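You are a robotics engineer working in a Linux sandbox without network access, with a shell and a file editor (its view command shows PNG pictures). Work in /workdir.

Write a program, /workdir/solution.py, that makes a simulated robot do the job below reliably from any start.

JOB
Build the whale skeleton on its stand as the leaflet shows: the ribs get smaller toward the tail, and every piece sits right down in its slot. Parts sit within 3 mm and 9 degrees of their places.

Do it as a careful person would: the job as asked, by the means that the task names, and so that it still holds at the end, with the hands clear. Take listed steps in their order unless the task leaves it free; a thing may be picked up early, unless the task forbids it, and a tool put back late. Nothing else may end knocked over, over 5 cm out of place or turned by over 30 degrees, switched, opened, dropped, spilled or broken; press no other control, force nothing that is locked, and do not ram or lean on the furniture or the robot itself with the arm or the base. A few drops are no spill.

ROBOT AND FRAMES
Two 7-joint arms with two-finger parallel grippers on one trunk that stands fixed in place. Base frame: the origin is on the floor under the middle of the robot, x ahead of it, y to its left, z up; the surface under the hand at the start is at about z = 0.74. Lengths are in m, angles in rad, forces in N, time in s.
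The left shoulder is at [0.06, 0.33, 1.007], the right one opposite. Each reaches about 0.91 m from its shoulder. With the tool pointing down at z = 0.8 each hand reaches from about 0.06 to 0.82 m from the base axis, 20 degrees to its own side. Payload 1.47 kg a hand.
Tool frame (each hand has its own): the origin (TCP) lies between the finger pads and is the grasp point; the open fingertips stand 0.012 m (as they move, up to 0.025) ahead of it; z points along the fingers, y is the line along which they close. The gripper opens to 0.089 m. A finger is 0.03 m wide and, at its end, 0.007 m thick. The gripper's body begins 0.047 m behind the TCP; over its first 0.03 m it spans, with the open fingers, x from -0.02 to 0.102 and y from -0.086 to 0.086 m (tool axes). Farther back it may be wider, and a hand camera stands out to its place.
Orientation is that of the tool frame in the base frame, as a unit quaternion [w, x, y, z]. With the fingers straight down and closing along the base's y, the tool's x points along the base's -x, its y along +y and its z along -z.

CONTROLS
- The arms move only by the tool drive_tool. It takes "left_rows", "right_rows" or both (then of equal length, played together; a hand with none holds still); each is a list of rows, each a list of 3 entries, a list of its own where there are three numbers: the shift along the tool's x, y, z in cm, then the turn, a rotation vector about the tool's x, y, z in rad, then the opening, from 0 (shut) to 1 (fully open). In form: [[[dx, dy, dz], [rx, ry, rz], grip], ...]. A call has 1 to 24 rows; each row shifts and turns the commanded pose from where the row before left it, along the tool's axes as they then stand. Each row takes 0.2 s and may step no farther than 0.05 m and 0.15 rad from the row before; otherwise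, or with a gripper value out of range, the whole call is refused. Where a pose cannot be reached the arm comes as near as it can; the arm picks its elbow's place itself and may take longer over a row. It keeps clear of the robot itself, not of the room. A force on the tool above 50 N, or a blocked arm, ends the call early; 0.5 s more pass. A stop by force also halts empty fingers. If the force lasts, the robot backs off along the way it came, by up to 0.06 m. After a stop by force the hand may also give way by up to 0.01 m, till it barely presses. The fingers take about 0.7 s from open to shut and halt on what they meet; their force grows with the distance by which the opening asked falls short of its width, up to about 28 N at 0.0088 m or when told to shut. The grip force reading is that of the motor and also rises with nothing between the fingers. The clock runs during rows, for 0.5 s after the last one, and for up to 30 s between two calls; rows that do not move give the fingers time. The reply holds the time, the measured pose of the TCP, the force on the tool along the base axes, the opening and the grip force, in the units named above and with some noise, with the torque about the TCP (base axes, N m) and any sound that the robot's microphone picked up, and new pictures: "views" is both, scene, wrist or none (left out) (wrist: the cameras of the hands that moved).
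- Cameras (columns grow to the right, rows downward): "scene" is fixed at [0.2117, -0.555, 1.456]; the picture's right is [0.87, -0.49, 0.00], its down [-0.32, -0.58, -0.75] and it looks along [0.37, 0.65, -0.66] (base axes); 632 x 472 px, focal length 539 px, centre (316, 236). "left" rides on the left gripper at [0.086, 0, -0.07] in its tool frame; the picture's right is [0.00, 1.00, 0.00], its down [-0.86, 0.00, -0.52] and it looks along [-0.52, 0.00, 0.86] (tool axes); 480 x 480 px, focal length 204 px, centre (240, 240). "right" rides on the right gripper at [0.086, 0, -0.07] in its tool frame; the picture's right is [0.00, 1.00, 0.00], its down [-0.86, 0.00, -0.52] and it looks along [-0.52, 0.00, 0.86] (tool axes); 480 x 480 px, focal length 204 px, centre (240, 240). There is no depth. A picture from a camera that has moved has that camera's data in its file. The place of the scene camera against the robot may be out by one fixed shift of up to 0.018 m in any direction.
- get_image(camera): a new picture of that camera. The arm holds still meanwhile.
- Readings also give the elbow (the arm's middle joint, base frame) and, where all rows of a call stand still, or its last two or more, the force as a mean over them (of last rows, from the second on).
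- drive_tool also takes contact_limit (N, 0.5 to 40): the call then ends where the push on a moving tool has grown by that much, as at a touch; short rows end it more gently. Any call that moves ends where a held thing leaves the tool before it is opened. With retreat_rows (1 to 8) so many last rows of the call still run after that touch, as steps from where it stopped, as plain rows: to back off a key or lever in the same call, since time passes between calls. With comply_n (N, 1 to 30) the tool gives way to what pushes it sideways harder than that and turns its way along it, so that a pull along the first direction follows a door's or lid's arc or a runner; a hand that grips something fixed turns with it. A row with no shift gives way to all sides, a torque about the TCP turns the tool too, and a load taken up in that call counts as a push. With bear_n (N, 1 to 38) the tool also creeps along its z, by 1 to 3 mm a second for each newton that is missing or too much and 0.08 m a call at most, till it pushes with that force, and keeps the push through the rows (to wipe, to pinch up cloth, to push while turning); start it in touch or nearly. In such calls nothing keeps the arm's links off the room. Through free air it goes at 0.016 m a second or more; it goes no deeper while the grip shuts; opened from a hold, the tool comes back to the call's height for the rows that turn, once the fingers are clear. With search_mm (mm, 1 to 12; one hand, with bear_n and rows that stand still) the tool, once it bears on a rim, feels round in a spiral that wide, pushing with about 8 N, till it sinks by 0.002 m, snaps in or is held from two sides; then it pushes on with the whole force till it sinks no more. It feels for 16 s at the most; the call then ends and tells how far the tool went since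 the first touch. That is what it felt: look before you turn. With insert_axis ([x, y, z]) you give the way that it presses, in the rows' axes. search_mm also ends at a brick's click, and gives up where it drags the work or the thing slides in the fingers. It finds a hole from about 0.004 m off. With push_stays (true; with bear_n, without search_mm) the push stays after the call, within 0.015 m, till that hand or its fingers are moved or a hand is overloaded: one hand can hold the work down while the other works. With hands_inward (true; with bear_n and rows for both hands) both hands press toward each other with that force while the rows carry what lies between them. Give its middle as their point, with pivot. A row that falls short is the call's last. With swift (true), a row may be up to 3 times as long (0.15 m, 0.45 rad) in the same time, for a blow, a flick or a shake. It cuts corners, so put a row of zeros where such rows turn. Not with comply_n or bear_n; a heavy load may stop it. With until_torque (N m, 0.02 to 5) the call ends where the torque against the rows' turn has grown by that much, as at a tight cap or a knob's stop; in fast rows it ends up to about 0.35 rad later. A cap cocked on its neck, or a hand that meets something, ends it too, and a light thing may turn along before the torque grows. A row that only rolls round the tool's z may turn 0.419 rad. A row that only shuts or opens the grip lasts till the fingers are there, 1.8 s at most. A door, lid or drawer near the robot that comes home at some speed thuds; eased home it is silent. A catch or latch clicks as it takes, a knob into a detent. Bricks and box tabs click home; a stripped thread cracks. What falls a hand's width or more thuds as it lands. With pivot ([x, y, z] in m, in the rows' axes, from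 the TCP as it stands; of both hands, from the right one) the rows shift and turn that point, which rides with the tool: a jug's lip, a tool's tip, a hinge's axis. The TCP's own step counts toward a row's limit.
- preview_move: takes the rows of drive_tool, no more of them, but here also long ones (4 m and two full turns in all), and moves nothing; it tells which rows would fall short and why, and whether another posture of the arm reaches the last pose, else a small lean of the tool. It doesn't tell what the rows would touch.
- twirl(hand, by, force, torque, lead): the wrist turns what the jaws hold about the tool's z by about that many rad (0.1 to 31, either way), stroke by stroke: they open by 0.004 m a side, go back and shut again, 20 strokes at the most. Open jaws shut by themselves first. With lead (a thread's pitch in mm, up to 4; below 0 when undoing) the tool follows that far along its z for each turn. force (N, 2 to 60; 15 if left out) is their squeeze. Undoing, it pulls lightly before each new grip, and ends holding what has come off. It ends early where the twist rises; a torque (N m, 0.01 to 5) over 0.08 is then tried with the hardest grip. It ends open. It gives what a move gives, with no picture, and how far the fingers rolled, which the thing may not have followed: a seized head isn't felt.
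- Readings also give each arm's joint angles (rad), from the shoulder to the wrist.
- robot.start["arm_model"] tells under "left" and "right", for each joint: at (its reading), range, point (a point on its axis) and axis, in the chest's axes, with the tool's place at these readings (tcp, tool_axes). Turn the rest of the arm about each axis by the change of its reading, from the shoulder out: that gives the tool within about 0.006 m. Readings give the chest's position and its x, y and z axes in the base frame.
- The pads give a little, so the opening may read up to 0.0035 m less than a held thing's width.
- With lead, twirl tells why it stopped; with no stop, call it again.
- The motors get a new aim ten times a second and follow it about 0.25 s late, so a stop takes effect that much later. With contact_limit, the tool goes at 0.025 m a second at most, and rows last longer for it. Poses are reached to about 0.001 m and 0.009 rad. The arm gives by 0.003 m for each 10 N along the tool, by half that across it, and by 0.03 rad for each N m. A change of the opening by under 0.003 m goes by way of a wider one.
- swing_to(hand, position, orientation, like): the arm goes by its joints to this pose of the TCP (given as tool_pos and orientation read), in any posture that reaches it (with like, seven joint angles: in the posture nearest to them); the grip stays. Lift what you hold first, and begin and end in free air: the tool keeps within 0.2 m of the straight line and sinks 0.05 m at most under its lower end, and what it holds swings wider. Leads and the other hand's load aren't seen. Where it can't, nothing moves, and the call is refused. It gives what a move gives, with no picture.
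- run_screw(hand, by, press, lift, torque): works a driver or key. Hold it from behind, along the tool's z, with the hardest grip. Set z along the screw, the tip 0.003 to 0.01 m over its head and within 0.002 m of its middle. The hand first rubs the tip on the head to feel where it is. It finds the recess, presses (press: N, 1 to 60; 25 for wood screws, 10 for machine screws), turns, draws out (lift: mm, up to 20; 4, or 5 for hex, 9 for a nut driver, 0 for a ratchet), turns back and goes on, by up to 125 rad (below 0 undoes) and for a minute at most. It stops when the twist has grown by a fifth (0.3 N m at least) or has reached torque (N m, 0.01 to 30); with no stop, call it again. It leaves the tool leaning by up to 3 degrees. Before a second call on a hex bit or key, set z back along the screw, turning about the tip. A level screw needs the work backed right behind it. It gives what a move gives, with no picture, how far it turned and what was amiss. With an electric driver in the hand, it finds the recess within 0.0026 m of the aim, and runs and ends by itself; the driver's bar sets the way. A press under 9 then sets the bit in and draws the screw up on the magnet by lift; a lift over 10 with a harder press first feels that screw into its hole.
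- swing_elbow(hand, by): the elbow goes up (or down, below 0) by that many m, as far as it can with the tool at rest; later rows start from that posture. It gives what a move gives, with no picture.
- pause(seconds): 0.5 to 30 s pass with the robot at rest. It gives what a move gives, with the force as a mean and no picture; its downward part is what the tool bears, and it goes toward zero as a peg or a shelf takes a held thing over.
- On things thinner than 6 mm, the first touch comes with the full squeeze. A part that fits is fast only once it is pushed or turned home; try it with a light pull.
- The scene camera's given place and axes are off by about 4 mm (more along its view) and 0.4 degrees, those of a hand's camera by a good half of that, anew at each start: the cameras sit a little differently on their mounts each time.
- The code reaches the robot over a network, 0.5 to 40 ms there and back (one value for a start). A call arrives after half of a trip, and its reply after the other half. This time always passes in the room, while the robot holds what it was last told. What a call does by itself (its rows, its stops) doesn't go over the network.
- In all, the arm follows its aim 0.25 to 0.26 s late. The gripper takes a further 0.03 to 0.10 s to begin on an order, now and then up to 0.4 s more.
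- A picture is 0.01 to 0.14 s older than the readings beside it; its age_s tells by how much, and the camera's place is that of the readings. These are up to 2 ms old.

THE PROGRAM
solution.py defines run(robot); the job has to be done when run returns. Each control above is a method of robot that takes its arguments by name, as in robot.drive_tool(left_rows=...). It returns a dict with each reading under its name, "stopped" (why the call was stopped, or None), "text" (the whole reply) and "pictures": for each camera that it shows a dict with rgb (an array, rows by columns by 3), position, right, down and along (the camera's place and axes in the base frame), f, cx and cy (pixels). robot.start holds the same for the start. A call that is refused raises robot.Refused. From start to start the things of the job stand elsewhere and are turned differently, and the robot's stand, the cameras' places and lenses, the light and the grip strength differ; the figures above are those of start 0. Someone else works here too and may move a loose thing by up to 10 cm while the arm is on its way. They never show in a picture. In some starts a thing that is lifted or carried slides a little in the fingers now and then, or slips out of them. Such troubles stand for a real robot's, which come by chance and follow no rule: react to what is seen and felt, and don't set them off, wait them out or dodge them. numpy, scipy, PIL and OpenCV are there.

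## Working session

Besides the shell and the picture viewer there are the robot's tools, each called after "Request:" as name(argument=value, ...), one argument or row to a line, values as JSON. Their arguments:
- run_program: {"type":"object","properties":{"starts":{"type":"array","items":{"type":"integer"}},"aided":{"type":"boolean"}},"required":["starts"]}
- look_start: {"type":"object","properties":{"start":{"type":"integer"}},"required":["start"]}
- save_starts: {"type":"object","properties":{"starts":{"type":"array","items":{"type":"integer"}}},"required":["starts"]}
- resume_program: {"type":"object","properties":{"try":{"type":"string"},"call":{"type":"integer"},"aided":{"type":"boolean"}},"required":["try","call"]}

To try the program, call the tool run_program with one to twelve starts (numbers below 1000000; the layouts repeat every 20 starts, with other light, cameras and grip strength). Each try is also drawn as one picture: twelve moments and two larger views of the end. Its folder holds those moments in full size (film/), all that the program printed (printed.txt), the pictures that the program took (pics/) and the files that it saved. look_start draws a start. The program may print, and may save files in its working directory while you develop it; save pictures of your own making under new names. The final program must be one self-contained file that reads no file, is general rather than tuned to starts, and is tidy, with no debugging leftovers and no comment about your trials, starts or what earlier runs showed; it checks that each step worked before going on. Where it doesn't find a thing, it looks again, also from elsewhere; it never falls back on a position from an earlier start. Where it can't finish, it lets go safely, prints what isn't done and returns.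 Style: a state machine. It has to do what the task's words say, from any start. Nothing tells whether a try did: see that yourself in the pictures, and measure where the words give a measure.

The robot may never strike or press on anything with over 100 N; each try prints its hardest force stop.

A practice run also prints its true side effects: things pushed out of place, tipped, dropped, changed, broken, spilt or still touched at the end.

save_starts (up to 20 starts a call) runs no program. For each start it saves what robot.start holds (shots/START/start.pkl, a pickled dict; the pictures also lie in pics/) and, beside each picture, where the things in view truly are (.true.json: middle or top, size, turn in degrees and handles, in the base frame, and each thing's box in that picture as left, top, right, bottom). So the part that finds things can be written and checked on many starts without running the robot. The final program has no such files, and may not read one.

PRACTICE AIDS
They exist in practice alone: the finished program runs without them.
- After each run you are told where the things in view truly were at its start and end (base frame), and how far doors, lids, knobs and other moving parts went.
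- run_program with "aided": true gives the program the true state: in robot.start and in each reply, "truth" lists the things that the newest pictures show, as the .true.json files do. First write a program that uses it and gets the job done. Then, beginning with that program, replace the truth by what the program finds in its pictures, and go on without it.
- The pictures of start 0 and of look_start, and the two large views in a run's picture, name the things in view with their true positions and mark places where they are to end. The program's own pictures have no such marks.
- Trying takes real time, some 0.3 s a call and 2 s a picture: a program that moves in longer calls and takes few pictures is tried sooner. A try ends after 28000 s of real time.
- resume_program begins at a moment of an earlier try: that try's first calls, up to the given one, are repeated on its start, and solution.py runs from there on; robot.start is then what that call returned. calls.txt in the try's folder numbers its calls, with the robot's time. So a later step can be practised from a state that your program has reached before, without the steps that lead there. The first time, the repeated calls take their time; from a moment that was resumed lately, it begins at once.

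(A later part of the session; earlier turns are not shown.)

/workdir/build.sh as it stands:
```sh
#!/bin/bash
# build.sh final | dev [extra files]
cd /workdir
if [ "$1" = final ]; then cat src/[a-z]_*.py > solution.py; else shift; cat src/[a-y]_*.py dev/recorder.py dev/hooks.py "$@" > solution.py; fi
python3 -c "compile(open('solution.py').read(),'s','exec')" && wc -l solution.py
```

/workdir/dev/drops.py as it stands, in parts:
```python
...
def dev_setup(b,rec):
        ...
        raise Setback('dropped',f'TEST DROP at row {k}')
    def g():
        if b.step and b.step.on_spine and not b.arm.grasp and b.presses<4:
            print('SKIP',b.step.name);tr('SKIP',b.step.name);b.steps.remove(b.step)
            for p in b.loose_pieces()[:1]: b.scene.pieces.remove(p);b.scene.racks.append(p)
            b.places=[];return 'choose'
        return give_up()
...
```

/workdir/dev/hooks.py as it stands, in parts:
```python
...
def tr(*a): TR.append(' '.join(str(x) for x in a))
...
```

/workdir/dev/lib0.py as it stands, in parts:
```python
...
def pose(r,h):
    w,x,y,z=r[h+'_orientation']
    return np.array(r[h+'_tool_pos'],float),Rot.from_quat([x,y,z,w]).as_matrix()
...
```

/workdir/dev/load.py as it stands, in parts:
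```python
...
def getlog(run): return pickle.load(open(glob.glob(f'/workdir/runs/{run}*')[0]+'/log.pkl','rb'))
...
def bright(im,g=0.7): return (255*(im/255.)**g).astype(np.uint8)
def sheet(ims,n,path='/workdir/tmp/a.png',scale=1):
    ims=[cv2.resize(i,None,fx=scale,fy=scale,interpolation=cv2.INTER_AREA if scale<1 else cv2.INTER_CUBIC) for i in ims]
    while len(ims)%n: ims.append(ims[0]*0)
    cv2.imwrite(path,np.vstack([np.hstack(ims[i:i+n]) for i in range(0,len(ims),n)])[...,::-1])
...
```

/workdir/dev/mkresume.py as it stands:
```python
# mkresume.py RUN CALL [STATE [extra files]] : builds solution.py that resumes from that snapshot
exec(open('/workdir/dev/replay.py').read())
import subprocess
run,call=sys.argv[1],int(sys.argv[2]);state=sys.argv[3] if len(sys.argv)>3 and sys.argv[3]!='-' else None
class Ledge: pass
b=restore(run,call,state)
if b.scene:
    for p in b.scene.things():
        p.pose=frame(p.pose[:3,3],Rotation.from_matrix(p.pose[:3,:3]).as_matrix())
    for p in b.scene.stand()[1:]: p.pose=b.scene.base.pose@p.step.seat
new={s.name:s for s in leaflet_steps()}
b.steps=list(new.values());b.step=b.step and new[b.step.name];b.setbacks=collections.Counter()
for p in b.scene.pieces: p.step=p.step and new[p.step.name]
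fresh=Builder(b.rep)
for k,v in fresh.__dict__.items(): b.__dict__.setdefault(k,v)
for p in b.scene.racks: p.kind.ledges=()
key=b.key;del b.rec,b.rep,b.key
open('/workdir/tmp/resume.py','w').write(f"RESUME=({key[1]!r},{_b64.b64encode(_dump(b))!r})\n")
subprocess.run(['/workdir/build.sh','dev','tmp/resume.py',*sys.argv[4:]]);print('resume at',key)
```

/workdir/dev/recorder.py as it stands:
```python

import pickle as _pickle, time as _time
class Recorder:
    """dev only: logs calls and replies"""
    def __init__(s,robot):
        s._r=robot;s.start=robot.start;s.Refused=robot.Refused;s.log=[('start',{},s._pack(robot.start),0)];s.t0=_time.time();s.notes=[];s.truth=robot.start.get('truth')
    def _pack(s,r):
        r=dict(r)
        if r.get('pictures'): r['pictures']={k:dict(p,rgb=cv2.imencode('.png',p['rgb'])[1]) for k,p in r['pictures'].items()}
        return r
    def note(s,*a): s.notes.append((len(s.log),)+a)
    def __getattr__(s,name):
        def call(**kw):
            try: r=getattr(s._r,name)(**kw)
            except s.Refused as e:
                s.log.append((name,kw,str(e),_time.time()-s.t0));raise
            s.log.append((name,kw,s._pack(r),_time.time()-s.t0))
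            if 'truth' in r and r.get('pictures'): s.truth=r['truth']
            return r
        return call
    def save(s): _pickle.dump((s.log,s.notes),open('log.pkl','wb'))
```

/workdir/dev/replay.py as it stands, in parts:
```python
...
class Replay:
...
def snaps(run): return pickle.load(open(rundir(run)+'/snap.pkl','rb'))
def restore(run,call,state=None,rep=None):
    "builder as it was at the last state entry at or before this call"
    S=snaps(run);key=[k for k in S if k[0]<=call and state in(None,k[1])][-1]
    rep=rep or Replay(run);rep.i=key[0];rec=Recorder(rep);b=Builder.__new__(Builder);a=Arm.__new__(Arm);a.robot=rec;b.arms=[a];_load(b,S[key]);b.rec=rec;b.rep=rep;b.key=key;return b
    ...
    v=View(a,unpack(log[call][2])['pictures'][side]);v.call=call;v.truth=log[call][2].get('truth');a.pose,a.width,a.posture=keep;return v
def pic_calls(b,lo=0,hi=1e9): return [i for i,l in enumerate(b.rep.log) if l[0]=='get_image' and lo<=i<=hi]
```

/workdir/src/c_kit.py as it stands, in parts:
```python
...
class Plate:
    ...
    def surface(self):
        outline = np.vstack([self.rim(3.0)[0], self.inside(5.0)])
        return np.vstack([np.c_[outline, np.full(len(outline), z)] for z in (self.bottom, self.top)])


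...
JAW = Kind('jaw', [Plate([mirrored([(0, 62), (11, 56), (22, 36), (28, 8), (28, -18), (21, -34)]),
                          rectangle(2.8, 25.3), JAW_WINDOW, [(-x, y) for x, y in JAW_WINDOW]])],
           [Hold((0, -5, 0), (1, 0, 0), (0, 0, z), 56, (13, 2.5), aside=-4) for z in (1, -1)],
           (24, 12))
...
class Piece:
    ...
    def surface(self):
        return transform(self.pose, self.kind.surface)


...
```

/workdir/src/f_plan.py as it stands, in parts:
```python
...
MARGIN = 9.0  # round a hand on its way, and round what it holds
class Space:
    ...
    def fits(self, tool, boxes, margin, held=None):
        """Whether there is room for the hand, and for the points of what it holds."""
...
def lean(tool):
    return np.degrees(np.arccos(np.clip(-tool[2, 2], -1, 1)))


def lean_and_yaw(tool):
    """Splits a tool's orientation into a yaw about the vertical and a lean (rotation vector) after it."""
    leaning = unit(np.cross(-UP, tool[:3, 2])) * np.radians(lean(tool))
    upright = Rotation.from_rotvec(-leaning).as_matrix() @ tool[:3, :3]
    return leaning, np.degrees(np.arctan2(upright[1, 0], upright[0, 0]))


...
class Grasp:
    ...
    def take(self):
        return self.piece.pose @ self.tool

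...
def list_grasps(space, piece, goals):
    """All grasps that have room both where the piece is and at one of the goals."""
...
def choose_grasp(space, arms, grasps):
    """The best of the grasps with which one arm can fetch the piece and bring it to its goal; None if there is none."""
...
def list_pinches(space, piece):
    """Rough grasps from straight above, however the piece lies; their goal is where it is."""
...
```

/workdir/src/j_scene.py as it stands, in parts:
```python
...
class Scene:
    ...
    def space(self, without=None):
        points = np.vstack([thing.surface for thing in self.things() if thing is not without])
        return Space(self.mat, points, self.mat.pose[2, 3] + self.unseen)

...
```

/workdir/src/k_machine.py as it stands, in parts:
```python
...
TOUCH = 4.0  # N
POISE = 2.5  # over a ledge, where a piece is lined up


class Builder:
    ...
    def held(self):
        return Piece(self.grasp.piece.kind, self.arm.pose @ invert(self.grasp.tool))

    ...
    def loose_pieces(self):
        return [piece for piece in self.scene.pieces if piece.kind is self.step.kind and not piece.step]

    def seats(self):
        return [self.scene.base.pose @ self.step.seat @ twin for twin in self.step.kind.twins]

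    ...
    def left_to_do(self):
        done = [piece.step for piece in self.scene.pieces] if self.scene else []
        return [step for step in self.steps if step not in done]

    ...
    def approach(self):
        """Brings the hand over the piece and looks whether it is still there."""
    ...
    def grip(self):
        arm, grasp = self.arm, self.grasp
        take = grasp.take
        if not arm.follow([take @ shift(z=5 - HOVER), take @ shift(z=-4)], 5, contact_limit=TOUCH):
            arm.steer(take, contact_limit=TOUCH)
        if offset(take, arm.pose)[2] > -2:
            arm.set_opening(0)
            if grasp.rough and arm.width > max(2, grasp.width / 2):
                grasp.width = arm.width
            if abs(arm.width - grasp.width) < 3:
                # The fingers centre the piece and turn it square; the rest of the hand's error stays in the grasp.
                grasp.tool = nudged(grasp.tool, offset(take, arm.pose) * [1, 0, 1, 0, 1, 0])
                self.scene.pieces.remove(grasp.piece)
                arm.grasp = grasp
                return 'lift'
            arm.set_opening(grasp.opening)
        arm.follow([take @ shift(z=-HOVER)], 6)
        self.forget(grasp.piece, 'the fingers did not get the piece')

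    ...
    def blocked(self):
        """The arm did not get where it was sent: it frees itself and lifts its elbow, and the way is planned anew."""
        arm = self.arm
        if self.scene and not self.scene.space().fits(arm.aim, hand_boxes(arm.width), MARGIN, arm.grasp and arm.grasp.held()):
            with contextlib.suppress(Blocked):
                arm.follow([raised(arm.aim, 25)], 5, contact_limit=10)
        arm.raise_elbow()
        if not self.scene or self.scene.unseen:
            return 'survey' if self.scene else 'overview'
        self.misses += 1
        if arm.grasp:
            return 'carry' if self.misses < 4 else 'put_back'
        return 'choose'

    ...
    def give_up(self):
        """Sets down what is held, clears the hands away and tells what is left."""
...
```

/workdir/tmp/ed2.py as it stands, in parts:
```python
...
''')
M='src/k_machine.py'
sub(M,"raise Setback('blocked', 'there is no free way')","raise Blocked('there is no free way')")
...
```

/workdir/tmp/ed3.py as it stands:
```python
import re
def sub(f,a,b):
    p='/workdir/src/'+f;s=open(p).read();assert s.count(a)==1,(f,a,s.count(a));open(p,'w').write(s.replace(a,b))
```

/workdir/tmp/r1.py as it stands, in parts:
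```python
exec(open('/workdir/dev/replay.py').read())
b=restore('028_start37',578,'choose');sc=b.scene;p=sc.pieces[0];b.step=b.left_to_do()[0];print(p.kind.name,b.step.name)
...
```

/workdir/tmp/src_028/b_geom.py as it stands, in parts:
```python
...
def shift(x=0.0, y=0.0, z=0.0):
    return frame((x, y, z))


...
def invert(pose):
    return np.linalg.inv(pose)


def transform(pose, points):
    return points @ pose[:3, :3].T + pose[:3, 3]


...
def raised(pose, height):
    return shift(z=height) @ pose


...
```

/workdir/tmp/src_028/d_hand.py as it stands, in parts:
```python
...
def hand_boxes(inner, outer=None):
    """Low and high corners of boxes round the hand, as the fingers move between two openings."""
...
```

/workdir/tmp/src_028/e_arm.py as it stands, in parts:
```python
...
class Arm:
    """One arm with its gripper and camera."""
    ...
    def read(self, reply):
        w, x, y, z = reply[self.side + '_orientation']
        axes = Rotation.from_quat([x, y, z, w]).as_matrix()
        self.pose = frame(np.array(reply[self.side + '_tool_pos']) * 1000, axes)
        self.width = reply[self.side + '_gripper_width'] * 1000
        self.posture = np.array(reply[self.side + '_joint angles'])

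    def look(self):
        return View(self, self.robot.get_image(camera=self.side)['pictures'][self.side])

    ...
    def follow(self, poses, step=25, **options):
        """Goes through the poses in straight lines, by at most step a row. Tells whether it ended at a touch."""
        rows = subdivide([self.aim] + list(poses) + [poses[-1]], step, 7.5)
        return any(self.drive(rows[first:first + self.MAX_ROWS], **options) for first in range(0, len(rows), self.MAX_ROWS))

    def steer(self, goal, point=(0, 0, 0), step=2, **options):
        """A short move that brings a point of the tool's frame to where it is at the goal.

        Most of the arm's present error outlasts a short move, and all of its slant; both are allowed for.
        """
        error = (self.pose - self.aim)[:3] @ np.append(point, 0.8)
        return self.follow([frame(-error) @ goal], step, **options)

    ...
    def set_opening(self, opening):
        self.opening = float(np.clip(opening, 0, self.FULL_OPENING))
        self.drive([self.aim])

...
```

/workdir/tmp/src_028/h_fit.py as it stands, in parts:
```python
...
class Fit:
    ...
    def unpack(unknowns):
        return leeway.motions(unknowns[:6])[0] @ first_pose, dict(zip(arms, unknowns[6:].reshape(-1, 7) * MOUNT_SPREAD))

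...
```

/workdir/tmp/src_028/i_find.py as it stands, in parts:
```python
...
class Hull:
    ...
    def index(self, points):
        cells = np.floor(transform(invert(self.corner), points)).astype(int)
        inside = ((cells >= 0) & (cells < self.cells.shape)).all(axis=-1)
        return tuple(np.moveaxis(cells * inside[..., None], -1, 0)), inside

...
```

View /workdir/runs/029_start37/film.png

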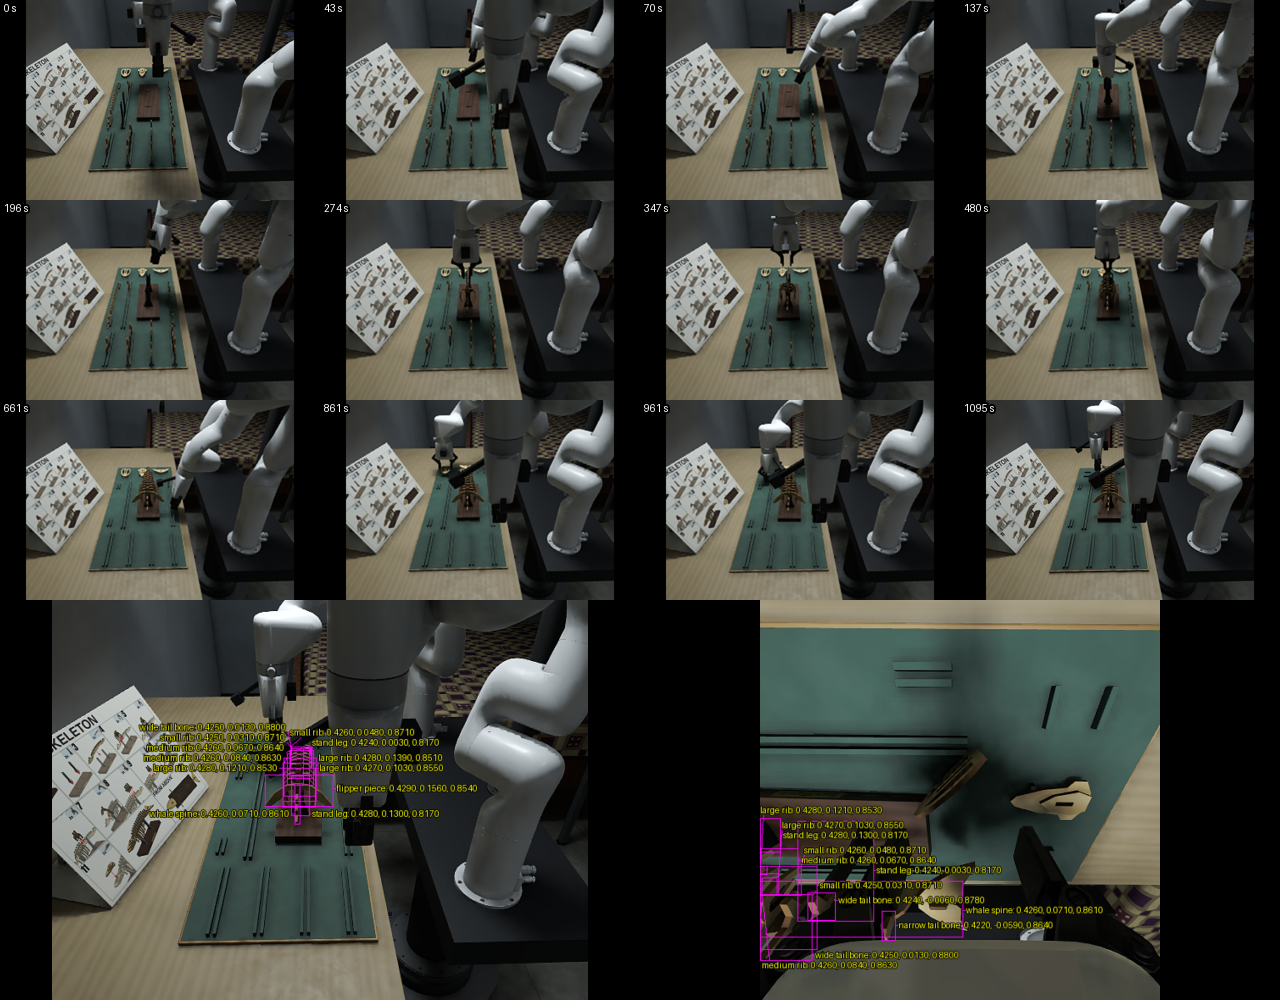

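```bash
cd /workdir && cat > tmp/exp_pinch.py <<'E'
def dev_setup(b,rec):
    def ex():
        b.step=b.left_to_do()[0];p=b.loose_pieces()[0];sp=b.scene.space(p);P=list_pinches(sp,p)
        g=[g for g in P if abs(lean_and_yaw(g.take)[1]-135)<1][0];g.arm=b.arms[1];b.grasp=g;b.approach();a=b.arm;take=g.take
        a.follow([take@shift(z=-4)],5,contact_limit=4);a.steer(take,contact_limit=4);a.look()
        for d in (3.1,-0.5,-4,-8,-12):
            a.set_opening(g.width+d);r=rec.log[-1][2];print(round(g.width+d,1),round(a.width,1),r['right_gripper_force'],r['right_force'],(a.pose-take)[:3,3]);a.look()
        a.follow([raised(a.aim,30)],5);print(a.width);a.look();return 'end'
    b.choose=ex
E
python3 dev/mkresume.py 028_start37 578 choose tmp/exp_pinch.py
```

```text
2106 solution.py
resume at (578, 'choose')
```

Request:
resume_program(
  try="028_start37",
  call=578,
)

```text
start 37: the program ran to its end; ended at 948 s after 19 calls; force stops 0; side effects: none; picture: runs/030_start37/film.png
truly, at the start (base frame, m): stand leg middle [0.54, 0.22, 0.807], turned -90.0 degrees; stand leg middle [0.54, 0.145, 0.807], turned -90.0 degrees; whale spine middle [0.6, 0.065, 0.771], turned -90.0 degrees; flipper piece middle [0.54, -0.03, 0.787], turned -90.0 degrees; large rib middle [0.34, 0.4, 0.797], turned -90.0 degrees; large rib middle [0.42, 0.31, 0.797], turned -90.0 degrees; large rib middle [0.5, 0.4, 0.797], turned -90.0 degrees; medium rib middle [0.42, 0.405, 0.789], turned -90.0 degrees; medium rib middle [0.5, 0.305, 0.789], turned -90.0 degrees; small rib middle [0.34, 0.305, 0.781], turned -90.0 degrees; small rib middle [0.58, 0.36, 0.781], turned -90.0 degrees; wide tail bone middle [0.33, 0.21, 0.772], turned -90.0 degrees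; wide tail bone middle [0.33, 0.06, 0.772], turned -90.0 degrees; wide tail bone middle [0.33, -0.015, 0.772], turned -90.0 degrees; narrow tail bone middle [0.33, 0.135, 0.768], turned -90.0 degrees; narrow tail bone middle [0.33, -0.085, 0.768], turned -90.0 degrees
truly, at the end (base frame, m): stand leg middle [0.434, -0.003, 0.817], turned 180.0 degrees; stand leg middle [0.434, 0.123, 0.817], turned 180.0 degrees; whale spine middle [0.434, 0.065, 0.861], turned -90.0 degrees; flipper piece middle [0.434, 0.15, 0.854], turned 0.0 degrees; large rib middle [0.434, 0.096, 0.855], turned -180.0 degrees; large rib middle [0.435, 0.114, 0.853], turned 0.0 degrees; large rib middle [0.434, 0.132, 0.851], turned 180.0 degrees; medium rib middle [0.434, 0.078, 0.863], turned -180.0 degrees; medium rib middle [0.434, 0.06, 0.864], turned 0.0 degrees; small rib middle [0.434, 0.024, 0.871], turned 0.0 degrees; small rib middle [0.434, 0.042, 0.871], turned 0.0 degrees; whale jaw middle [0.514, -0.107, 0.759], turned -62.0 degrees; whale skull middle [0.476, -0.229, 0.764], turned -90.0 degrees; tail fin middle [0.435, -0.109, 0.855], turned -90.0 degrees; whale project board middle [0.465, 0.06, 0.75], turned -90.0 degrees; model stand middle [0.435, 0.06, 0.76], turned -90.0 degrees
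71.9 72.3 0.2 [-0.6, -0.4, 0.4] [-1.12  0.13  1.06]
68.3 68.4 0.1 [-0.6, 0.0, -0.6] [-1.12  0.13  1.06]
64.8 64.3 0.0 [0.0, 0.2, -0.3] [-1.12  0.13  1.06]
60.8 60.4 0.3 [-0.7, 0.0, -0.2] [-1.02  0.13  1.06]
56.8 57.0 3.0 [3.5, 0.5, 0.4] [0.08 0.43 1.96]
56.4
calls 20 real 37
```

```bash
cd /workdir && cat > tmp/pv.py <<'E'
# pv.py RUN n x0 y0 x1 y1 scale [lo hi]: sheet of wrist pictures
exec(open('/workdir/dev/replay.py').read())
log,_=getlog(sys.argv[1]);n,x0,y0,x1,y1=map(int,sys.argv[2:7]);z=float(sys.argv[7]);lo,hi=map(int,sys.argv[8:10]) if len(sys.argv)>8 else (0,1e9);ims=[]
for i,l in enumerate(log):
    if l[0]=='get_image' and lo<=i<=hi:
        im=np.ascontiguousarray(bright(unpack(l[2])['pictures'][l[1]['camera']]['rgb'],.6)[y0:y1,x0:x1]);cv2.putText(im,str(i),(3,12),0,.4,(255,0,0));ims.append(im)
sheet(ims,n,scale=z)
E
python3 tmp/pv.py 030 4 90 130 390 400 1.2
```

```text
(no output)
```

View /workdir/tmp/a.png

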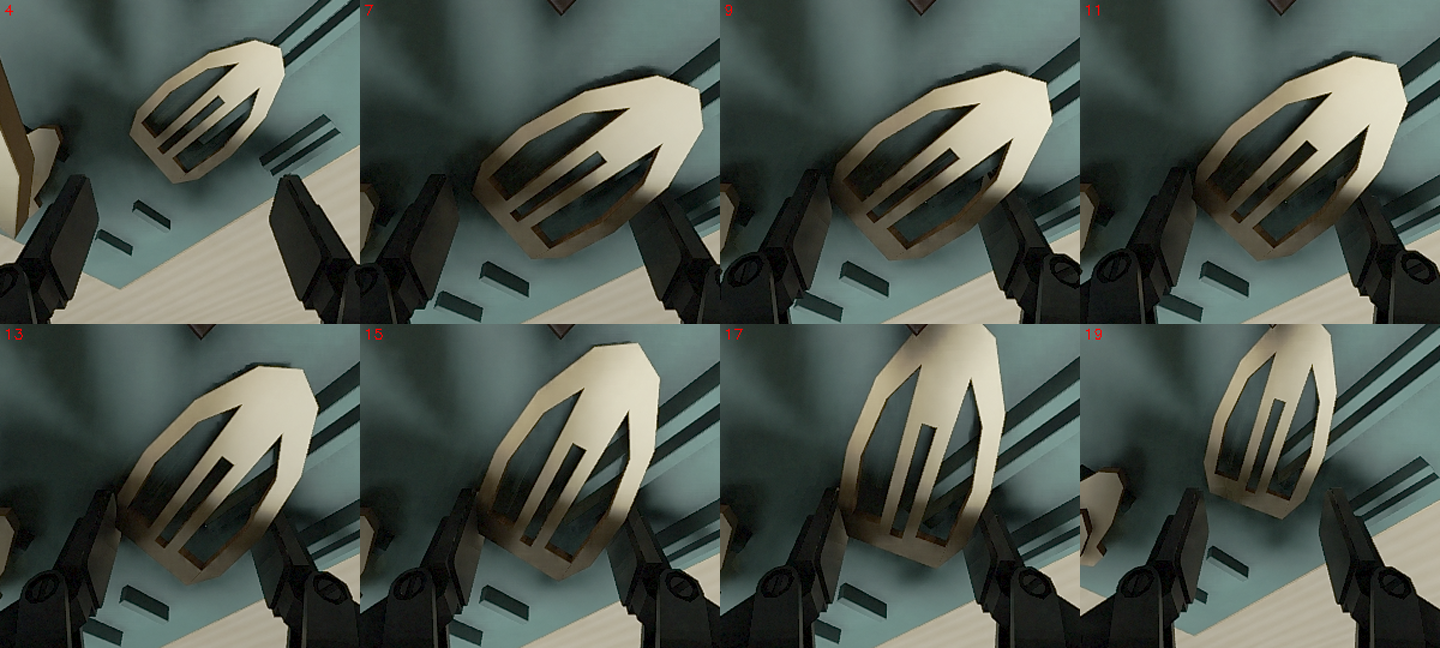

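```bash
cd /workdir && cat > tmp/ed4.py <<'E'
exec(open('/workdir/tmp/ed3.py').read())
sub('k_machine.py','''            arm.set_opening(0)
            if grasp.rough and arm.width > max(2, grasp.width / 2):
                grasp.width = arm.width
            if abs(arm.width - grasp.width) < 3:
''','''            with contextlib.suppress(Blocked):
                arm.set_opening(grasp.width - SQUEEZE)
            if abs(arm.width - grasp.width) < 3 + grasp.rough:
''')
sub('k_machine.py','''POISE = 2.5  # over a ledge, where a piece is lined up
''','''POISE = 2.5  # over a ledge, where a piece is lined up
SQUEEZE = 14.0  # under a piece's width, where the fingers are sent for their full force
''')
sub('k_machine.py','''        if self.scene and not self.scene.space().fits(arm.aim, hand_boxes(arm.width), MARGIN, arm.grasp and arm.grasp.held()):
''','''        if not arm.grasp:
            arm.opening = arm.width
        if self.scene and not self.scene.space().fits(arm.aim, hand_boxes(arm.width), 2 * MARGIN, arm.grasp and arm.grasp.held()):
''')
E
python3 tmp/ed4.py; python3 - <<'E'
s=open('/workdir/dev/drops.py').read()
a=s.index('    def g():');
s=s[:a]+'''    skipped=set();loose=b.loose_pieces;todo=b.left_to_do
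    b.loose_pieces=lambda:[p for p in loose() if not hasattr(p,'dead')];b.left_to_do=lambda:[s for s in todo() if s not in skipped]
    def g():
        if b.step and b.step.on_spine and not b.arm.grasp and b.presses<4:
            print('SKIP',b.step.name);tr('SKIP',b.step.name);skipped.add(b.step)
            if b.step.kind is JAW: skipped.add(b.steps[-1])
            for p in b.loose_pieces()[:1]: p.dead=1
            b.places=[];return 'choose'
        return give_up()
    ch=b.choose
    def choose():
        if b.step in done and b.step not in skipped and b.step in todo() and b.loose_pieces():
            p=b.loose_pieces()[0];q=invert(b.scene.base.pose)@p.pose;m=transform(q,p.kind.middle)
            tr(f'   LIES {p.kind.name} at {m} tilt {np.degrees(np.arccos(abs(q[2,2]))):.0f} low {p.surface[:,2].min()-b.scene.mat.pose[2,3]:.1f}')
        return ch()
    b.carry=c;Arm.drive=d;b.give_up=g;b.choose=choose;b.inspect=lambda:'end'
    if NO_RELAY: b.relay=g
NO_RELAY=False
'''
open('/workdir/dev/drops.py','w').write(s)
E
echo "NO_RELAY=True" > tmp/norelay.py; ./build.sh dev dev/drops.py tmp/norelay.py
```

```text
2134 solution.py
```

Request:
run_program(
  starts=[100,103,107,111,112],
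)

```text
start 100: the program ran to its end; ended at 2023 s after 1274 calls; force stops 0; side effects: none; picture: runs/031_start100/film.png
truly, at the start (base frame, m): stand leg middle [0.59, 0.27, 0.807], turned -90.0 degrees; stand leg middle [0.59, 0.195, 0.807], turned -90.0 degrees; whale spine middle [0.65, 0.115, 0.771], turned -90.0 degrees; flipper piece middle [0.59, 0.02, 0.787], turned -90.0 degrees; large rib middle [0.39, 0.45, 0.797], turned -90.0 degrees; large rib middle [0.47, 0.36, 0.797], turned -90.0 degrees; large rib middle [0.55, 0.45, 0.797], turned -90.0 degrees; medium rib middle [0.47, 0.455, 0.789], turned -90.0 degrees; medium rib middle [0.55, 0.355, 0.789], turned -90.0 degrees; small rib middle [0.39, 0.355, 0.781], turned -90.0 degrees; small rib middle [0.63, 0.41, 0.781], turned -90.0 degrees; wide tail bone middle [0.38, 0.26, 0.772], turned -90.0 degrees; wide tail bone middle [0.38, 0.11, 0.772], turned -90.0 degrees; wide tail bone middle [0.38, 0.035, 0.772], turned -90.0 degrees; narrow tail bone middle [0.38, 0.185, 0.768], turned -90.0 degrees; narrow tail bone middle [0.38, -0.035, 0.768], turned -90.0 degrees
truly, at the end (base frame, m): stand leg middle [0.485, 0.047, 0.817], turned 180.0 degrees; whale spine middle [0.485, 0.115, 0.861], turned -90.0 degrees; large rib middle [0.6, 0.451, 0.761], turned -90.0 degrees; small rib middle [0.431, 0.263, 0.776], turned -66.0 degrees; small rib middle [0.485, 0.092, 0.871], turned -180.0 degrees; wide tail bone middle [0.485, 0.056, 0.88], turned -180.0 degrees; wide tail bone middle [0.485, 0.02, 0.875], turned 180.0 degrees; wide tail bone middle [0.485, 0.038, 0.878], turned -180.0 degrees; narrow tail bone middle [0.38, -0.035, 0.768], turned -90.0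 degrees; whale skull middle [0.502, -0.11, 0.754], turned 76.0 degrees; tail fin middle [0.485, -0.059, 0.855], turned -90.0 degrees; model stand middle [0.485, 0.11, 0.76], turned -90.0 degrees; whale project board middle [0.515, 0.11, 0.75], turned -90.0 degrees
large rib in notch 2, carry: TEST DROP at row 3
large rib in notch 3, carry: TEST DROP at row 2
SKIP large rib in notch 4
medium rib in notch 5, carry: TEST DROP at row 11
SKIP medium rib in notch 6
small rib in notch 7, carry: TEST DROP at row 4
small rib in notch 8, carry: TEST DROP at row 12
SKIP small rib in notch 8
flipper piece in notch 1, carry: TEST DROP at row 11
wide tail bone in notch 9, carry: TEST DROP at row 8
wide tail bone in notch 10, carry: TEST DROP at row 13
wide tail bone in notch 11, carry: TEST DROP at row 9
narrow tail bone in notch 12, carry: TEST DROP at row 11
narrow tail bone in notch 12, seek: the arm fell short
SKIP narrow tail bone in notch 12
narrow tail bone in notch 13, seek: the arm fell short
narrow tail bone in notch 13, seek: no missing piece is here
narrow tail bone in notch 13, seek: no missing piece is here
narrow tail bone in notch 13, seek: no missing piece is here
narrow tail bone in notch 13, seek: no missing piece is here
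narrow tail bone in notch 13, seek: no missing piece is here
narrow tail bone in notch 13, seek: no missing piece is here
narrow tail bone in notch 13, seek: no missing piece is here
narrow tail bone in notch 13, seek: no missing piece is here
narrow tail bone in notch 13, seek: no missing piece is here
SKIP narrow tail bone in notch 13
fluke, carry: TEST DROP at row 4
jaw, carry: TEST DROP at row 7
skull, carry: TEST DROP at row 13
SKIP skull
calls 1275 real 2611

start 103: the program ran to its end; ended at 1498 s after 955 calls; force stops 0; side effects: none; picture: runs/031_start103/film.png
truly, at the start (base frame, m): stand leg middle [0.69, 0.27, 0.807], turned -90.0 degrees; stand leg middle [0.69, 0.195, 0.807], turned -90.0 degrees; whale spine middle [0.75, 0.115, 0.771], turned -90.0 degrees; flipper piece middle [0.69, 0.02, 0.787], turned -90.0 degrees; large rib middle [0.49, 0.45, 0.797], turned -90.0 degrees; large rib middle [0.57, 0.36, 0.797], turned -90.0 degrees; large rib middle [0.65, 0.45, 0.797], turned -90.0 degrees; medium rib middle [0.57, 0.455, 0.789], turned -90.0 degrees; medium rib middle [0.65, 0.355, 0.789], turned -90.0 degrees; small rib middle [0.49, 0.355, 0.781], turned -90.0 degrees; small rib middle [0.73, 0.41, 0.781], turned -90.0 degrees; wide tail bone middle [0.48, 0.26, 0.772], turned -90.0 degrees; wide tail bone middle [0.48, 0.11, 0.772], turned -90.0 degrees; wide tail bone middle [0.48, 0.035, 0.772], turned -90.0 degrees; narrow tail bone middle [0.48, 0.185, 0.768], turned -90.0 degrees; narrow tail bone middle [0.48, -0.035, 0.768], turned -90.0 degrees
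truly, at the end (base frame, m): stand leg middle [0.585, 0.173, 0.817], turned -180.0 degrees; stand leg middle [0.585, 0.047, 0.817], turned -180.0 degrees; whale spine middle [0.585, 0.115, 0.861], turned -90.0 degrees; flipper piece middle [0.585, 0.2, 0.854], turned 0.0 degrees; large rib middle [0.565, 0.385, 0.762], turned -97.0 degrees; large rib middle [0.577, 0.27, 0.768], turned 155.0 degrees; large rib middle [0.585, 0.182, 0.851], turned -180.0 degrees; medium rib middle [0.585, 0.128, 0.863], turned -180.0 degrees; medium rib middle [0.618, 0.355, 0.764], turned -92.0 degrees; small rib middle [0.457, 0.355, 0.755], turned -90.0 degrees; small rib middle [0.585, 0.092, 0.871], turned -180.0 degrees; wide tail bone middle [0.505, 0.261, 0.756], turned -87.0 degrees; wide tail bone middle [0.512, 0.108, 0.756], turned -90.0 degrees; wide tail bone middle [0.585, 0.056, 0.88], turned 0.0 degrees; narrow tail bone middle [0.501, 0.175, 0.756], turned -120.0 degrees; narrow tail bone middle [0.585, 0.002, 0.868], turned 0.0 degrees
large rib in notch 2, carry: TEST DROP at row 9
large rib in notch 3, carry: TEST DROP at row 10
SKIP large rib in notch 3
SKIP large rib in notch 4
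medium rib in notch 5, carry: TEST DROP at row 6
SKIP medium rib in notch 6
small rib in notch 7, carry: TEST DROP at row 4
SKIP small rib in notch 8
flipper piece in notch 1, carry: TEST DROP at row 8
wide tail bone in notch 9, carry: TEST DROP at row 3
wide tail bone in notch 10, carry: TEST DROP at row 5
SKIP wide tail bone in notch 10
SKIP wide tail bone in notch 11
narrow tail bone in notch 12, carry: TEST DROP at row 4
SKIP narrow tail bone in notch 13
fluke, carry: TEST DROP at row 2
jaw, carry: TEST DROP at row 4
skull, approach: there is no way home
skull, carry: TEST DROP at row 2
calls 956 real 1994

start 107: the program ran to its end; ended at 1646 s after 1031 calls; force stops 0; side effects: none; picture: runs/031_start107/film.png
truly, at the start (base frame, m): stand leg middle [0.49, 0.07, 0.807], turned -90.0 degrees; stand leg middle [0.49, -0.005, 0.807], turned -90.0 degrees; whale spine middle [0.55, -0.085, 0.771], turned -90.0 degrees; flipper piece middle [0.49, -0.18, 0.787], turned -90.0 degrees; large rib middle [0.29, 0.25, 0.797], turned -90.0 degrees; large rib middle [0.37, 0.16, 0.797], turned -90.0 degrees; large rib middle [0.45, 0.25, 0.797], turned -90.0 degrees; medium rib middle [0.37, 0.255, 0.789], turned -90.0 degrees; medium rib middle [0.45, 0.155, 0.789], turned -90.0 degrees; small rib middle [0.29, 0.155, 0.781], turned -90.0 degrees; small rib middle [0.53, 0.21, 0.781], turned -90.0 degrees; wide tail bone middle [0.28, 0.06, 0.772], turned -90.0 degrees; wide tail bone middle [0.28, -0.09, 0.772], turned -90.0 degrees; wide tail bone middle [0.28, -0.165, 0.772], turned -90.0 degrees; narrow tail bone middle [0.28, -0.015, 0.768], turned -90.0 degrees; narrow tail bone middle [0.28, -0.235, 0.768], turned -90.0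 degrees
truly, at the end (base frame, m): stand leg middle [0.385, -0.153, 0.817], turned -180.0 degrees; stand leg middle [0.385, -0.027, 0.817], turned 180.0 degrees; whale spine middle [0.385, -0.085, 0.861], turned -90.0 degrees; flipper piece middle [0.385, 0.0, 0.854], turned 0.0 degrees; large rib middle [0.223, 0.247, 0.745], turned -92.0 degrees; large rib middle [0.385, -0.036, 0.853], turned 0.0 degrees; large rib middle [0.385, -0.018, 0.851], turned 0.0 degrees; medium rib middle [0.323, 0.255, 0.761], turned -90.0 degrees; medium rib middle [0.489, 0.156, 0.761], turned -90.0 degrees; small rib middle [0.385, -0.108, 0.871], turned 0.0 degrees; small rib middle [0.496, 0.211, 0.757], turned -90.0 degrees; wide tail bone middle [0.306, -0.021, 0.756], turned 49.0 degrees; wide tail bone middle [0.385, -0.144, 0.88], turned 180.0 degrees; wide tail bone middle [0.31, -0.158, 0.756], turned -66.0 degrees; narrow tail bone middle [0.385, -0.198, 0.868], turned -179.0 degrees; narrow tail bone middle [0.297, -0.273, 0.756], turned 8.0 degrees
large rib in notch 2, carry: TEST DROP at row 7
large rib in notch 3, carry: TEST DROP at row 5
SKIP large rib in notch 4
medium rib in notch 5, carry: TEST DROP at row 4
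medium rib in notch 5, approach: the arm fell short
medium rib in notch 5, approach: the arm fell short
medium rib in notch 5, approach: the arm fell short
medium rib in notch 5, approach: the arm fell short
medium rib in notch 5, approach: the arm fell short
medium rib in notch 5, approach: the arm fell short
medium rib in notch 5, approach: the arm fell short
medium rib in notch 5, approach: the arm fell short
medium rib in notch 5, approach: the arm fell short
SKIP medium rib in notch 5
medium rib in notch 6, carry: TEST DROP at row 2
SKIP medium rib in notch 6
small rib in notch 7, carry: TEST DROP at row 7
SKIP small rib in notch 8
flipper piece in notch 1, carry: TEST DROP at row 8
wide tail bone in notch 9, carry: TEST DROP at row 4
wide tail bone in notch 10, carry: TEST DROP at row 10
SKIP wide tail bone in notch 10
SKIP wide tail bone in notch 11
narrow tail bone in notch 12, carry: TEST DROP at row 2
narrow tail bone in notch 13, carry: TEST DROP at row 10
SKIP narrow tail bone in notch 13
fluke, carry: TEST DROP at row 9
jaw, carry: TEST DROP at row 8
skull, carry: TEST DROP at row 11
calls 1032 real 2160

start 111: the program ran to its end; ended at 1682 s after 1051 calls; force stops 0; side effects: none; picture: runs/031_start111/film.png
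truly, at the start (base frame, m): stand leg middle [0.54, 0.12, 0.807], turned -90.0 degrees; stand leg middle [0.54, 0.045, 0.807], turned -90.0 degrees; whale spine middle [0.6, -0.035, 0.771], turned -90.0 degrees; flipper piece middle [0.54, -0.13, 0.787], turned -90.0 degrees; large rib middle [0.34, 0.3, 0.797], turned -90.0 degrees; large rib middle [0.42, 0.21, 0.797], turned -90.0 degrees; large rib middle [0.5, 0.3, 0.797], turned -90.0 degrees; medium rib middle [0.42, 0.305, 0.789], turned -90.0 degrees; medium rib middle [0.5, 0.205, 0.789], turned -90.0 degrees; small rib middle [0.34, 0.205, 0.781], turned -90.0 degrees; small rib middle [0.58, 0.26, 0.781], turned -90.0 degrees; wide tail bone middle [0.33, 0.11, 0.772], turned -90.0 degrees; wide tail bone middle [0.33, -0.04, 0.772], turned -90.0 degrees; wide tail bone middle [0.33, -0.115, 0.772], turned -90.0 degrees; narrow tail bone middle [0.33, 0.035, 0.768], turned -90.0 degrees; narrow tail bone middle [0.33, -0.185, 0.768], turned -90.0 degrees
truly, at the end (base frame, m): stand leg middle [0.435, -0.103, 0.817], turned 180.0 degrees; stand leg middle [0.435, 0.023, 0.817], turned 180.0 degrees; whale spine middle [0.435, -0.035, 0.861], turned -90.0 degrees; flipper piece middle [0.491, -0.086, 0.772], turned -103.0 degrees; large rib middle [0.386, 0.3, 0.761], turned -90.0 degrees; large rib middle [0.435, 0.032, 0.851], turned 180.0 degrees; large rib middle [0.459, 0.15, 0.78], turned 76.0 degrees; medium rib middle [0.435, -0.022, 0.863], turned 180.0 degrees; medium rib middle [0.457, 0.276, 0.756], turned 162.0 degrees; small rib middle [0.547, 0.26, 0.757], turned -90.0 degrees; wide tail bone middle [0.35, -0.112, 0.757], turned -87.0 degrees; narrow tail bone middle [0.382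, -0.136, 0.759], turned 90.0 degrees; whale jaw middle [0.435, 0.122, 0.855], turned -90.0 degrees; whale skull middle [0.494, -0.304, 0.764], turned 122.0 degrees; tail fin middle [0.435, -0.208, 0.855], turned -90.0 degrees; model stand middle [0.435, -0.04, 0.76], turned -90.0 degrees
large rib in notch 2, carry: TEST DROP at row 10
large rib in notch 3, carry: TEST DROP at row 7
SKIP large rib in notch 3
SKIP large rib in notch 4
medium rib in notch 5, carry: TEST DROP at row 9
medium rib in notch 5, insert: the piece does not go in
medium rib in notch 5, insert: the piece does not go in
medium rib in notch 5, insert: the piece does not go in
medium rib in notch 5, insert: the piece does not go in
medium rib in notch 5, insert: the piece does not go in
medium rib in notch 5, insert: the piece does not go in
SKIP medium rib in notch 6
small rib in notch 7, carry: TEST DROP at row 3
SKIP small rib in notch 8
flipper piece in notch 1, carry: TEST DROP at row 12
SKIP flipper piece in notch 1
wide tail bone in notch 9, carry: TEST DROP at row 4
wide tail bone in notch 10, carry: TEST DROP at row 10
SKIP wide tail bone in notch 11
narrow tail bone in notch 12, carry: TEST DROP at row 13
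narrow tail bone in notch 12, seek: no missing piece is here
narrow tail bone in notch 13, seek: no missing piece is here
SKIP narrow tail bone in notch 13
fluke, carry: TEST DROP at row 10
jaw, carry: TEST DROP at row 6
skull, carry: TEST DROP at row 13
SKIP skull
calls 1052 real 2247

start 112: the program ran to its end; ended at 1439 s after 902 calls; force stops 0; side effects: whale bone5 on the floor; picture: runs/031_start112/film.png
truly, at the start (base frame, m): stand leg middle [0.64, 0.22, 0.807], turned -90.0 degrees; stand leg middle [0.64, 0.145, 0.807], turned -90.0 degrees; whale spine middle [0.7, 0.065, 0.771], turned -90.0 degrees; flipper piece middle [0.64, -0.03, 0.787], turned -90.0 degrees; large rib middle [0.44, 0.4, 0.797], turned -90.0 degrees; large rib middle [0.52, 0.31, 0.797], turned -90.0 degrees; large rib middle [0.6, 0.4, 0.797], turned -90.0 degrees; medium rib middle [0.52, 0.405, 0.789], turned -90.0 degrees; medium rib middle [0.6, 0.305, 0.789], turned -90.0 degrees; small rib middle [0.44, 0.305, 0.781], turned -90.0 degrees; small rib middle [0.68, 0.36, 0.781], turned -90.0 degrees; wide tail bone middle [0.43, 0.21, 0.772], turned -90.0 degrees; wide tail bone middle [0.43, 0.06, 0.772], turned -90.0 degrees; wide tail bone middle [0.43, -0.015, 0.772], turned -90.0 degrees; narrow tail bone middle [0.43, 0.135, 0.768], turned -90.0 degrees; narrow tail bone middle [0.43, -0.085, 0.768], turned -90.0 degrees
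truly, at the end (base frame, m): stand leg middle [0.535, -0.003, 0.817], turned 180.0 degrees; stand leg middle [0.535, 0.123, 0.817], turned -180.0 degrees; whale spine middle [0.535, 0.065, 0.861], turned -90.0 degrees; flipper piece middle [0.638, -0.006, 0.763], turned -91.0 degrees; large rib middle [0.535, 0.133, 0.851], turned 180.0 degrees; large rib middle [0.543, 0.26, 0.757], turned 156.0 degrees; large rib middle [0.554, 0.402, 0.761], turned -90.0 degrees; medium rib middle [0.535, 0.078, 0.863], turned -180.0 degrees; small rib middle [0.402, 0.298, 0.753], turned -80.0 degrees; small rib middle [0.535, 0.042, 0.871], turned -180.0 degrees; wide tail bone middle [0.455, 0.21, 0.756], turned -90.0 degrees; narrow tail bone middle [0.447, 0.135, 0.757], turned -90.0 degrees; narrow tail bone middle [0.535, -0.048, 0.868], turned 180.0 degrees; whale jaw middle [0.535, 0.222, 0.855], turned -90.0 degrees; whale skull middle [0.535, 0.219, 0.87], turned -90.0 degrees; tail fin middle [0.535, -0.109, 0.855], turned -90.0 degrees
large rib in notch 2, carry: TEST DROP at row 4
large rib in notch 3, carry: TEST DROP at row 13
SKIP large rib in notch 3
SKIP large rib in notch 4
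medium rib in notch 5, carry: TEST DROP at row 7
SKIP medium rib in notch 6
small rib in notch 7, carry: TEST DROP at row 6
SKIP small rib in notch 8
flipper piece in notch 1, carry: TEST DROP at row 8
SKIP flipper piece in notch 1
wide tail bone in notch 9, carry: TEST DROP at row 12
wide tail bone in notch 10, carry: TEST DROP at row 3
SKIP wide tail bone in notch 11
narrow tail bone in notch 12, carry: TEST DROP at row 5
SKIP narrow tail bone in notch 13
fluke, carry: TEST DROP at row 4
jaw, carry: TEST DROP at row 4
skull, carry: TEST DROP at row 6
calls 903 real 1919
```

```bash
cd /workdir && cat > dev/fallen.py <<'E'
exec(open('/workdir/dev/replay.py').read())
def fallen(runs):
    "yields (run, call, builder, piece) for each piece found by seek"
    for r in runs:
        for d in sorted(glob.glob(f'/workdir/runs/{r}*')):
            run=os.path.basename(d);rep=Replay(run);S=snaps(run);ks=list(S)
            for i,k in enumerate(ks[:-1]):
                if k[1]=='seek' and ks[i+1][1]=='choose' and ks[i-1][1]=='dropped':
                    b0=restore(run,k[0],'seek',rep);b=restore(run,ks[i+1][0],'choose',rep)
                    if len(b.scene.pieces)>len(b0.scene.pieces): yield run,ks[i+1][0],b,b.scene.pieces[0]
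def describe(b,p):
    q=invert(b.scene.base.pose)@p.pose;m=transform(q,p.kind.middle)
    return f'{p.kind.name[:11]:11} at {m.round()!s:18} tilt {np.degrees(np.arccos(min(1,abs(q[2,2])))):3.0f} up {q[2,1]:5.2f} head {np.degrees(np.arctan2(q[1,1],q[0,1])):5.0f} low {p.surface[:,2].min()-b.scene.mat.pose[2,3]:5.1f}'
E
cat > tmp/r2.py <<'E'
exec(open('/workdir/dev/fallen.py').read())
D=[]
for run,call,b,p in fallen(['031']):
    sp=b.scene.space(p);G=list_grasps(sp,p,b.seats());g=choose_grasp(sp,b.arms,G)
    print(run[-3:],call,describe(b,p),len(G),f'cost {g.cost:.1f} lean {lean(g.take):.0f} {lean(g.put):.0f}' if g else '---',flush=True)
E
python3 tmp/r2.py
```

```text
100 234 large rib   at [ 26. 249.  14.]   tilt  30 up  0.50 head     0 low   7.4 4 cost 2.7 lean 0 60
100 311 large rib   at [118. 341. -10.]   tilt   0 up  0.00 head    -0 low   9.5 2 ---
100 383 medium rib  at [ 19. 163.  -6.]   tilt  20 up  0.34 head   -86 low  -0.2 0 ---
100 452 small rib   at [144. 296.   9.]   tilt  90 up  1.00 head   -15 low  -0.5 448 cost 0.3 lean 0 0
100 518 small rib   at [-55. 153.   4.]   tilt  90 up  0.10 head   -65 low  -0.1 0 ---
100 567 flipper pie at [ 89. -67.  17.]   tilt  90 up  1.00 head   101 low  -0.1 162 cost 0.3 lean 5 0
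100 642 wide tail b at [-106.  152.   -2.] tilt  90 up  1.00 head  -105 low  -0.3 248 cost 0.3 lean 0 0
100 711 wide tail b at [-70. -75.  -3.]   tilt  90 up  1.00 head   -63 low  -0.6 106 cost 0.5 lean 15 15
100 787 wide tail b at [-138.   -6.  -20.] tilt   0 up -0.00 head  -171 low  -0.3 20 cost 3.7 lean 30 60
100 1119 fluke       at [ -65. -314.  -10.] tilt   0 up  0.00 head    88 low   9.5 122 cost 0.8 lean 0 0
100 1189 jaw         at [ 144. -295.  -10.] tilt   0 up  0.00 head    88 low   9.3 182 cost 0.4 lean 15 15
100 1274 skull       at [  19. -211.  -14.] tilt   0 up -0.01 head  -104 low  -0.2 0 ---
103 207 large rib   at [ -9. 157.  -2.]   tilt  17 up  0.26 head  -117 low   0.7 0 ---
103 283 large rib   at [-16. 274.  -8.]   tilt   0 up  0.00 head    -4 low  10.9 0 ---
103 332 medium rib  at [ 31. 245.  -6.]   tilt   4 up  0.06 head   178 low  10.7 0 ---
103 405 small rib   at [-127.  245.  -15.] tilt  17 up -0.29 head  -180 low  -4.8 0 ---
103 474 flipper pie at [ 66. -69.  11.]   tilt  90 up  1.00 head    21 low  -0.3 154 cost 0.3 lean 0 0
103 551 wide tail b at [-83. 150. -13.]   tilt  12 up -0.21 head     3 low   0.8 0 ---
103 624 wide tail b at [-76.  -2. -15.]   tilt  10 up  0.18 head     0 low   1.3 0 ---
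103 676 narrow tail at [-85.  66. -14.]   tilt  14 up -0.22 head   -32 low   1.0 0 ---
103 752 fluke       at [ -61. -305.   -9.] tilt   0 up -0.00 head    83 low   9.9 104 cost 0.8 lean 0 0
103 833 jaw         at [ 140. -299.  -10.] tilt   0 up -0.00 head    88 low   9.8 176 cost 1.4 lean 30 30
103 916 skull       at [  42. -295.   -9.] tilt   0 up  0.00 head    91 low   9.9 118 cost 1.0 lean 30 30
107 198 large rib   at [ 22. 335.  15.]   tilt  30 up  0.50 head  -176 low   7.8 2 cost 3.9 lean 1 60
107 269 large rib   at [-165.  337.  -27.] tilt  16 up -0.28 head   177 low -19.6 0 ---
107 340 medium rib  at [-63. 344.  -9.]   tilt   1 up -0.01 head  -180 low   9.9 12 cost 3.5 lean 45 45
107 419 medium rib  at [106. 246.  -9.]   tilt   0 up -0.00 head    -0 low  10.2 27 ---
107 466 small rib   at [112. 300. -13.]   tilt  10 up -0.17 head   180 low   0.7 0 ---
107 536 flipper pie at [105. -97.  11.]   tilt  90 up  1.00 head  -179 low   0.3 186 cost 0.3 lean 0 0
107 617 wide tail b at [-79. -69. -15.]   tilt  14 up -0.15 head    25 low   0.2 0 ---
107 684 wide tail b at [-89.  71. -11.]   tilt  25 up -0.33 head   -49 low  -0.4 0 ---
107 734 narrow tail at [-122.   77.  -13.] tilt  17 up -0.29 head   180 low   0.4 6 cost 3.7 lean 62 45
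107 811 narrow tail at [ -88. -181.  -15.] tilt  24 up -0.12 head   -85 low   0.2 0 ---
107 861 fluke       at [ -42. -267.  -19.] tilt   0 up -0.00 head    93 low   0.3 41 cost 0.9 lean 0 0
107 934 jaw         at [ 143. -298.   -9.] tilt   0 up  0.00 head    85 low  10.1 180 cost 0.1 lean 0 0
107 1010 skull       at [  38. -253.  -11.] tilt   8 up -0.14 head    91 low   0.5 52 cost 0.0 lean 8 0
111 199 large rib   at [ 24. 187.   7.]   tilt  90 up -0.59 head  -104 low  -0.1 0 ---
111 273 large rib   at [-53. 339.  14.]   tilt  30 up  0.50 head     0 low   7.8 2 cost 3.5 lean 0 60
111 320 medium rib  at [ 22. 317. -14.]   tilt  11 up -0.11 head    73 low   0.6 1 ---
111 490 small rib   at [112. 300. -13.]   tilt  10 up -0.17 head  -180 low   0.7 0 ---
111 563 flipper pie at [ 60. -47.   1.]   tilt  11 up  0.18 head   167 low  11.4 0 ---
111 613 wide tail b at [-86. -74. -13.]   tilt  13 up -0.22 head    -4 low   0.5 0 ---
111 688 wide tail b at [-90. 120.  -2.]   tilt  90 up  1.00 head   157 low   0.2 154 cost 0.3 lean 0 0
111 906 fluke       at [ -31. -257.  -19.] tilt   0 up -0.00 head    90 low   0.4 42 cost 0.9 lean 0 0
111 975 jaw         at [ 145. -298.   -9.] tilt   0 up  0.00 head    90 low  10.3 178 cost 0.1 lean 0 0
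111 1051 skull       at [  54. -256.   -7.] tilt  13 up  0.19 head   -57 low   0.5 0 ---
112 185 large rib   at [ 22. 341.  14.]   tilt  29 up  0.49 head   180 low   8.3 4 ---
112 254 large rib   at [  7. 196. -13.]   tilt  10 up -0.11 head  -115 low   0.9 0 ---
112 301 medium rib  at [ 10. 341.  -4.]   tilt  10 up -0.17 head   180 low   8.9 4 ---
112 369 small rib   at [-132.  238.  -17.] tilt  16 up -0.28 head  -170 low  -6.0 0 ---
112 437 flipper pie at [ 98. -66.  -6.]   tilt   0 up  0.00 head    -1 low  13.2 54 ---
112 491 wide tail b at [-69. -18.  -2.]   tilt  90 up  1.00 head   -34 low   0.7 116 cost 1.0 lean 30 30
112 569 wide tail b at [-82. 149. -13.]   tilt  12 up -0.20 head     0 low   1.1 0 ---
112 649 narrow tail at [-89.  75. -13.]   tilt  16 up -0.28 head    -1 low   1.3 0 ---
112 727 fluke       at [ -28. -288.  -13.] tilt  12 up -0.17 head    76 low   1.0 48 cost 0.9 lean 12 0
112 798 jaw         at [ 139. -296.   -9.] tilt   0 up  0.00 head    91 low  10.5 184 cost 0.3 lean 15 15
112 880 skull       at [  -4. -316.  -19.] tilt   0 up  0.00 head   101 low   0.5 16 cost 1.2 lean 0 0
```

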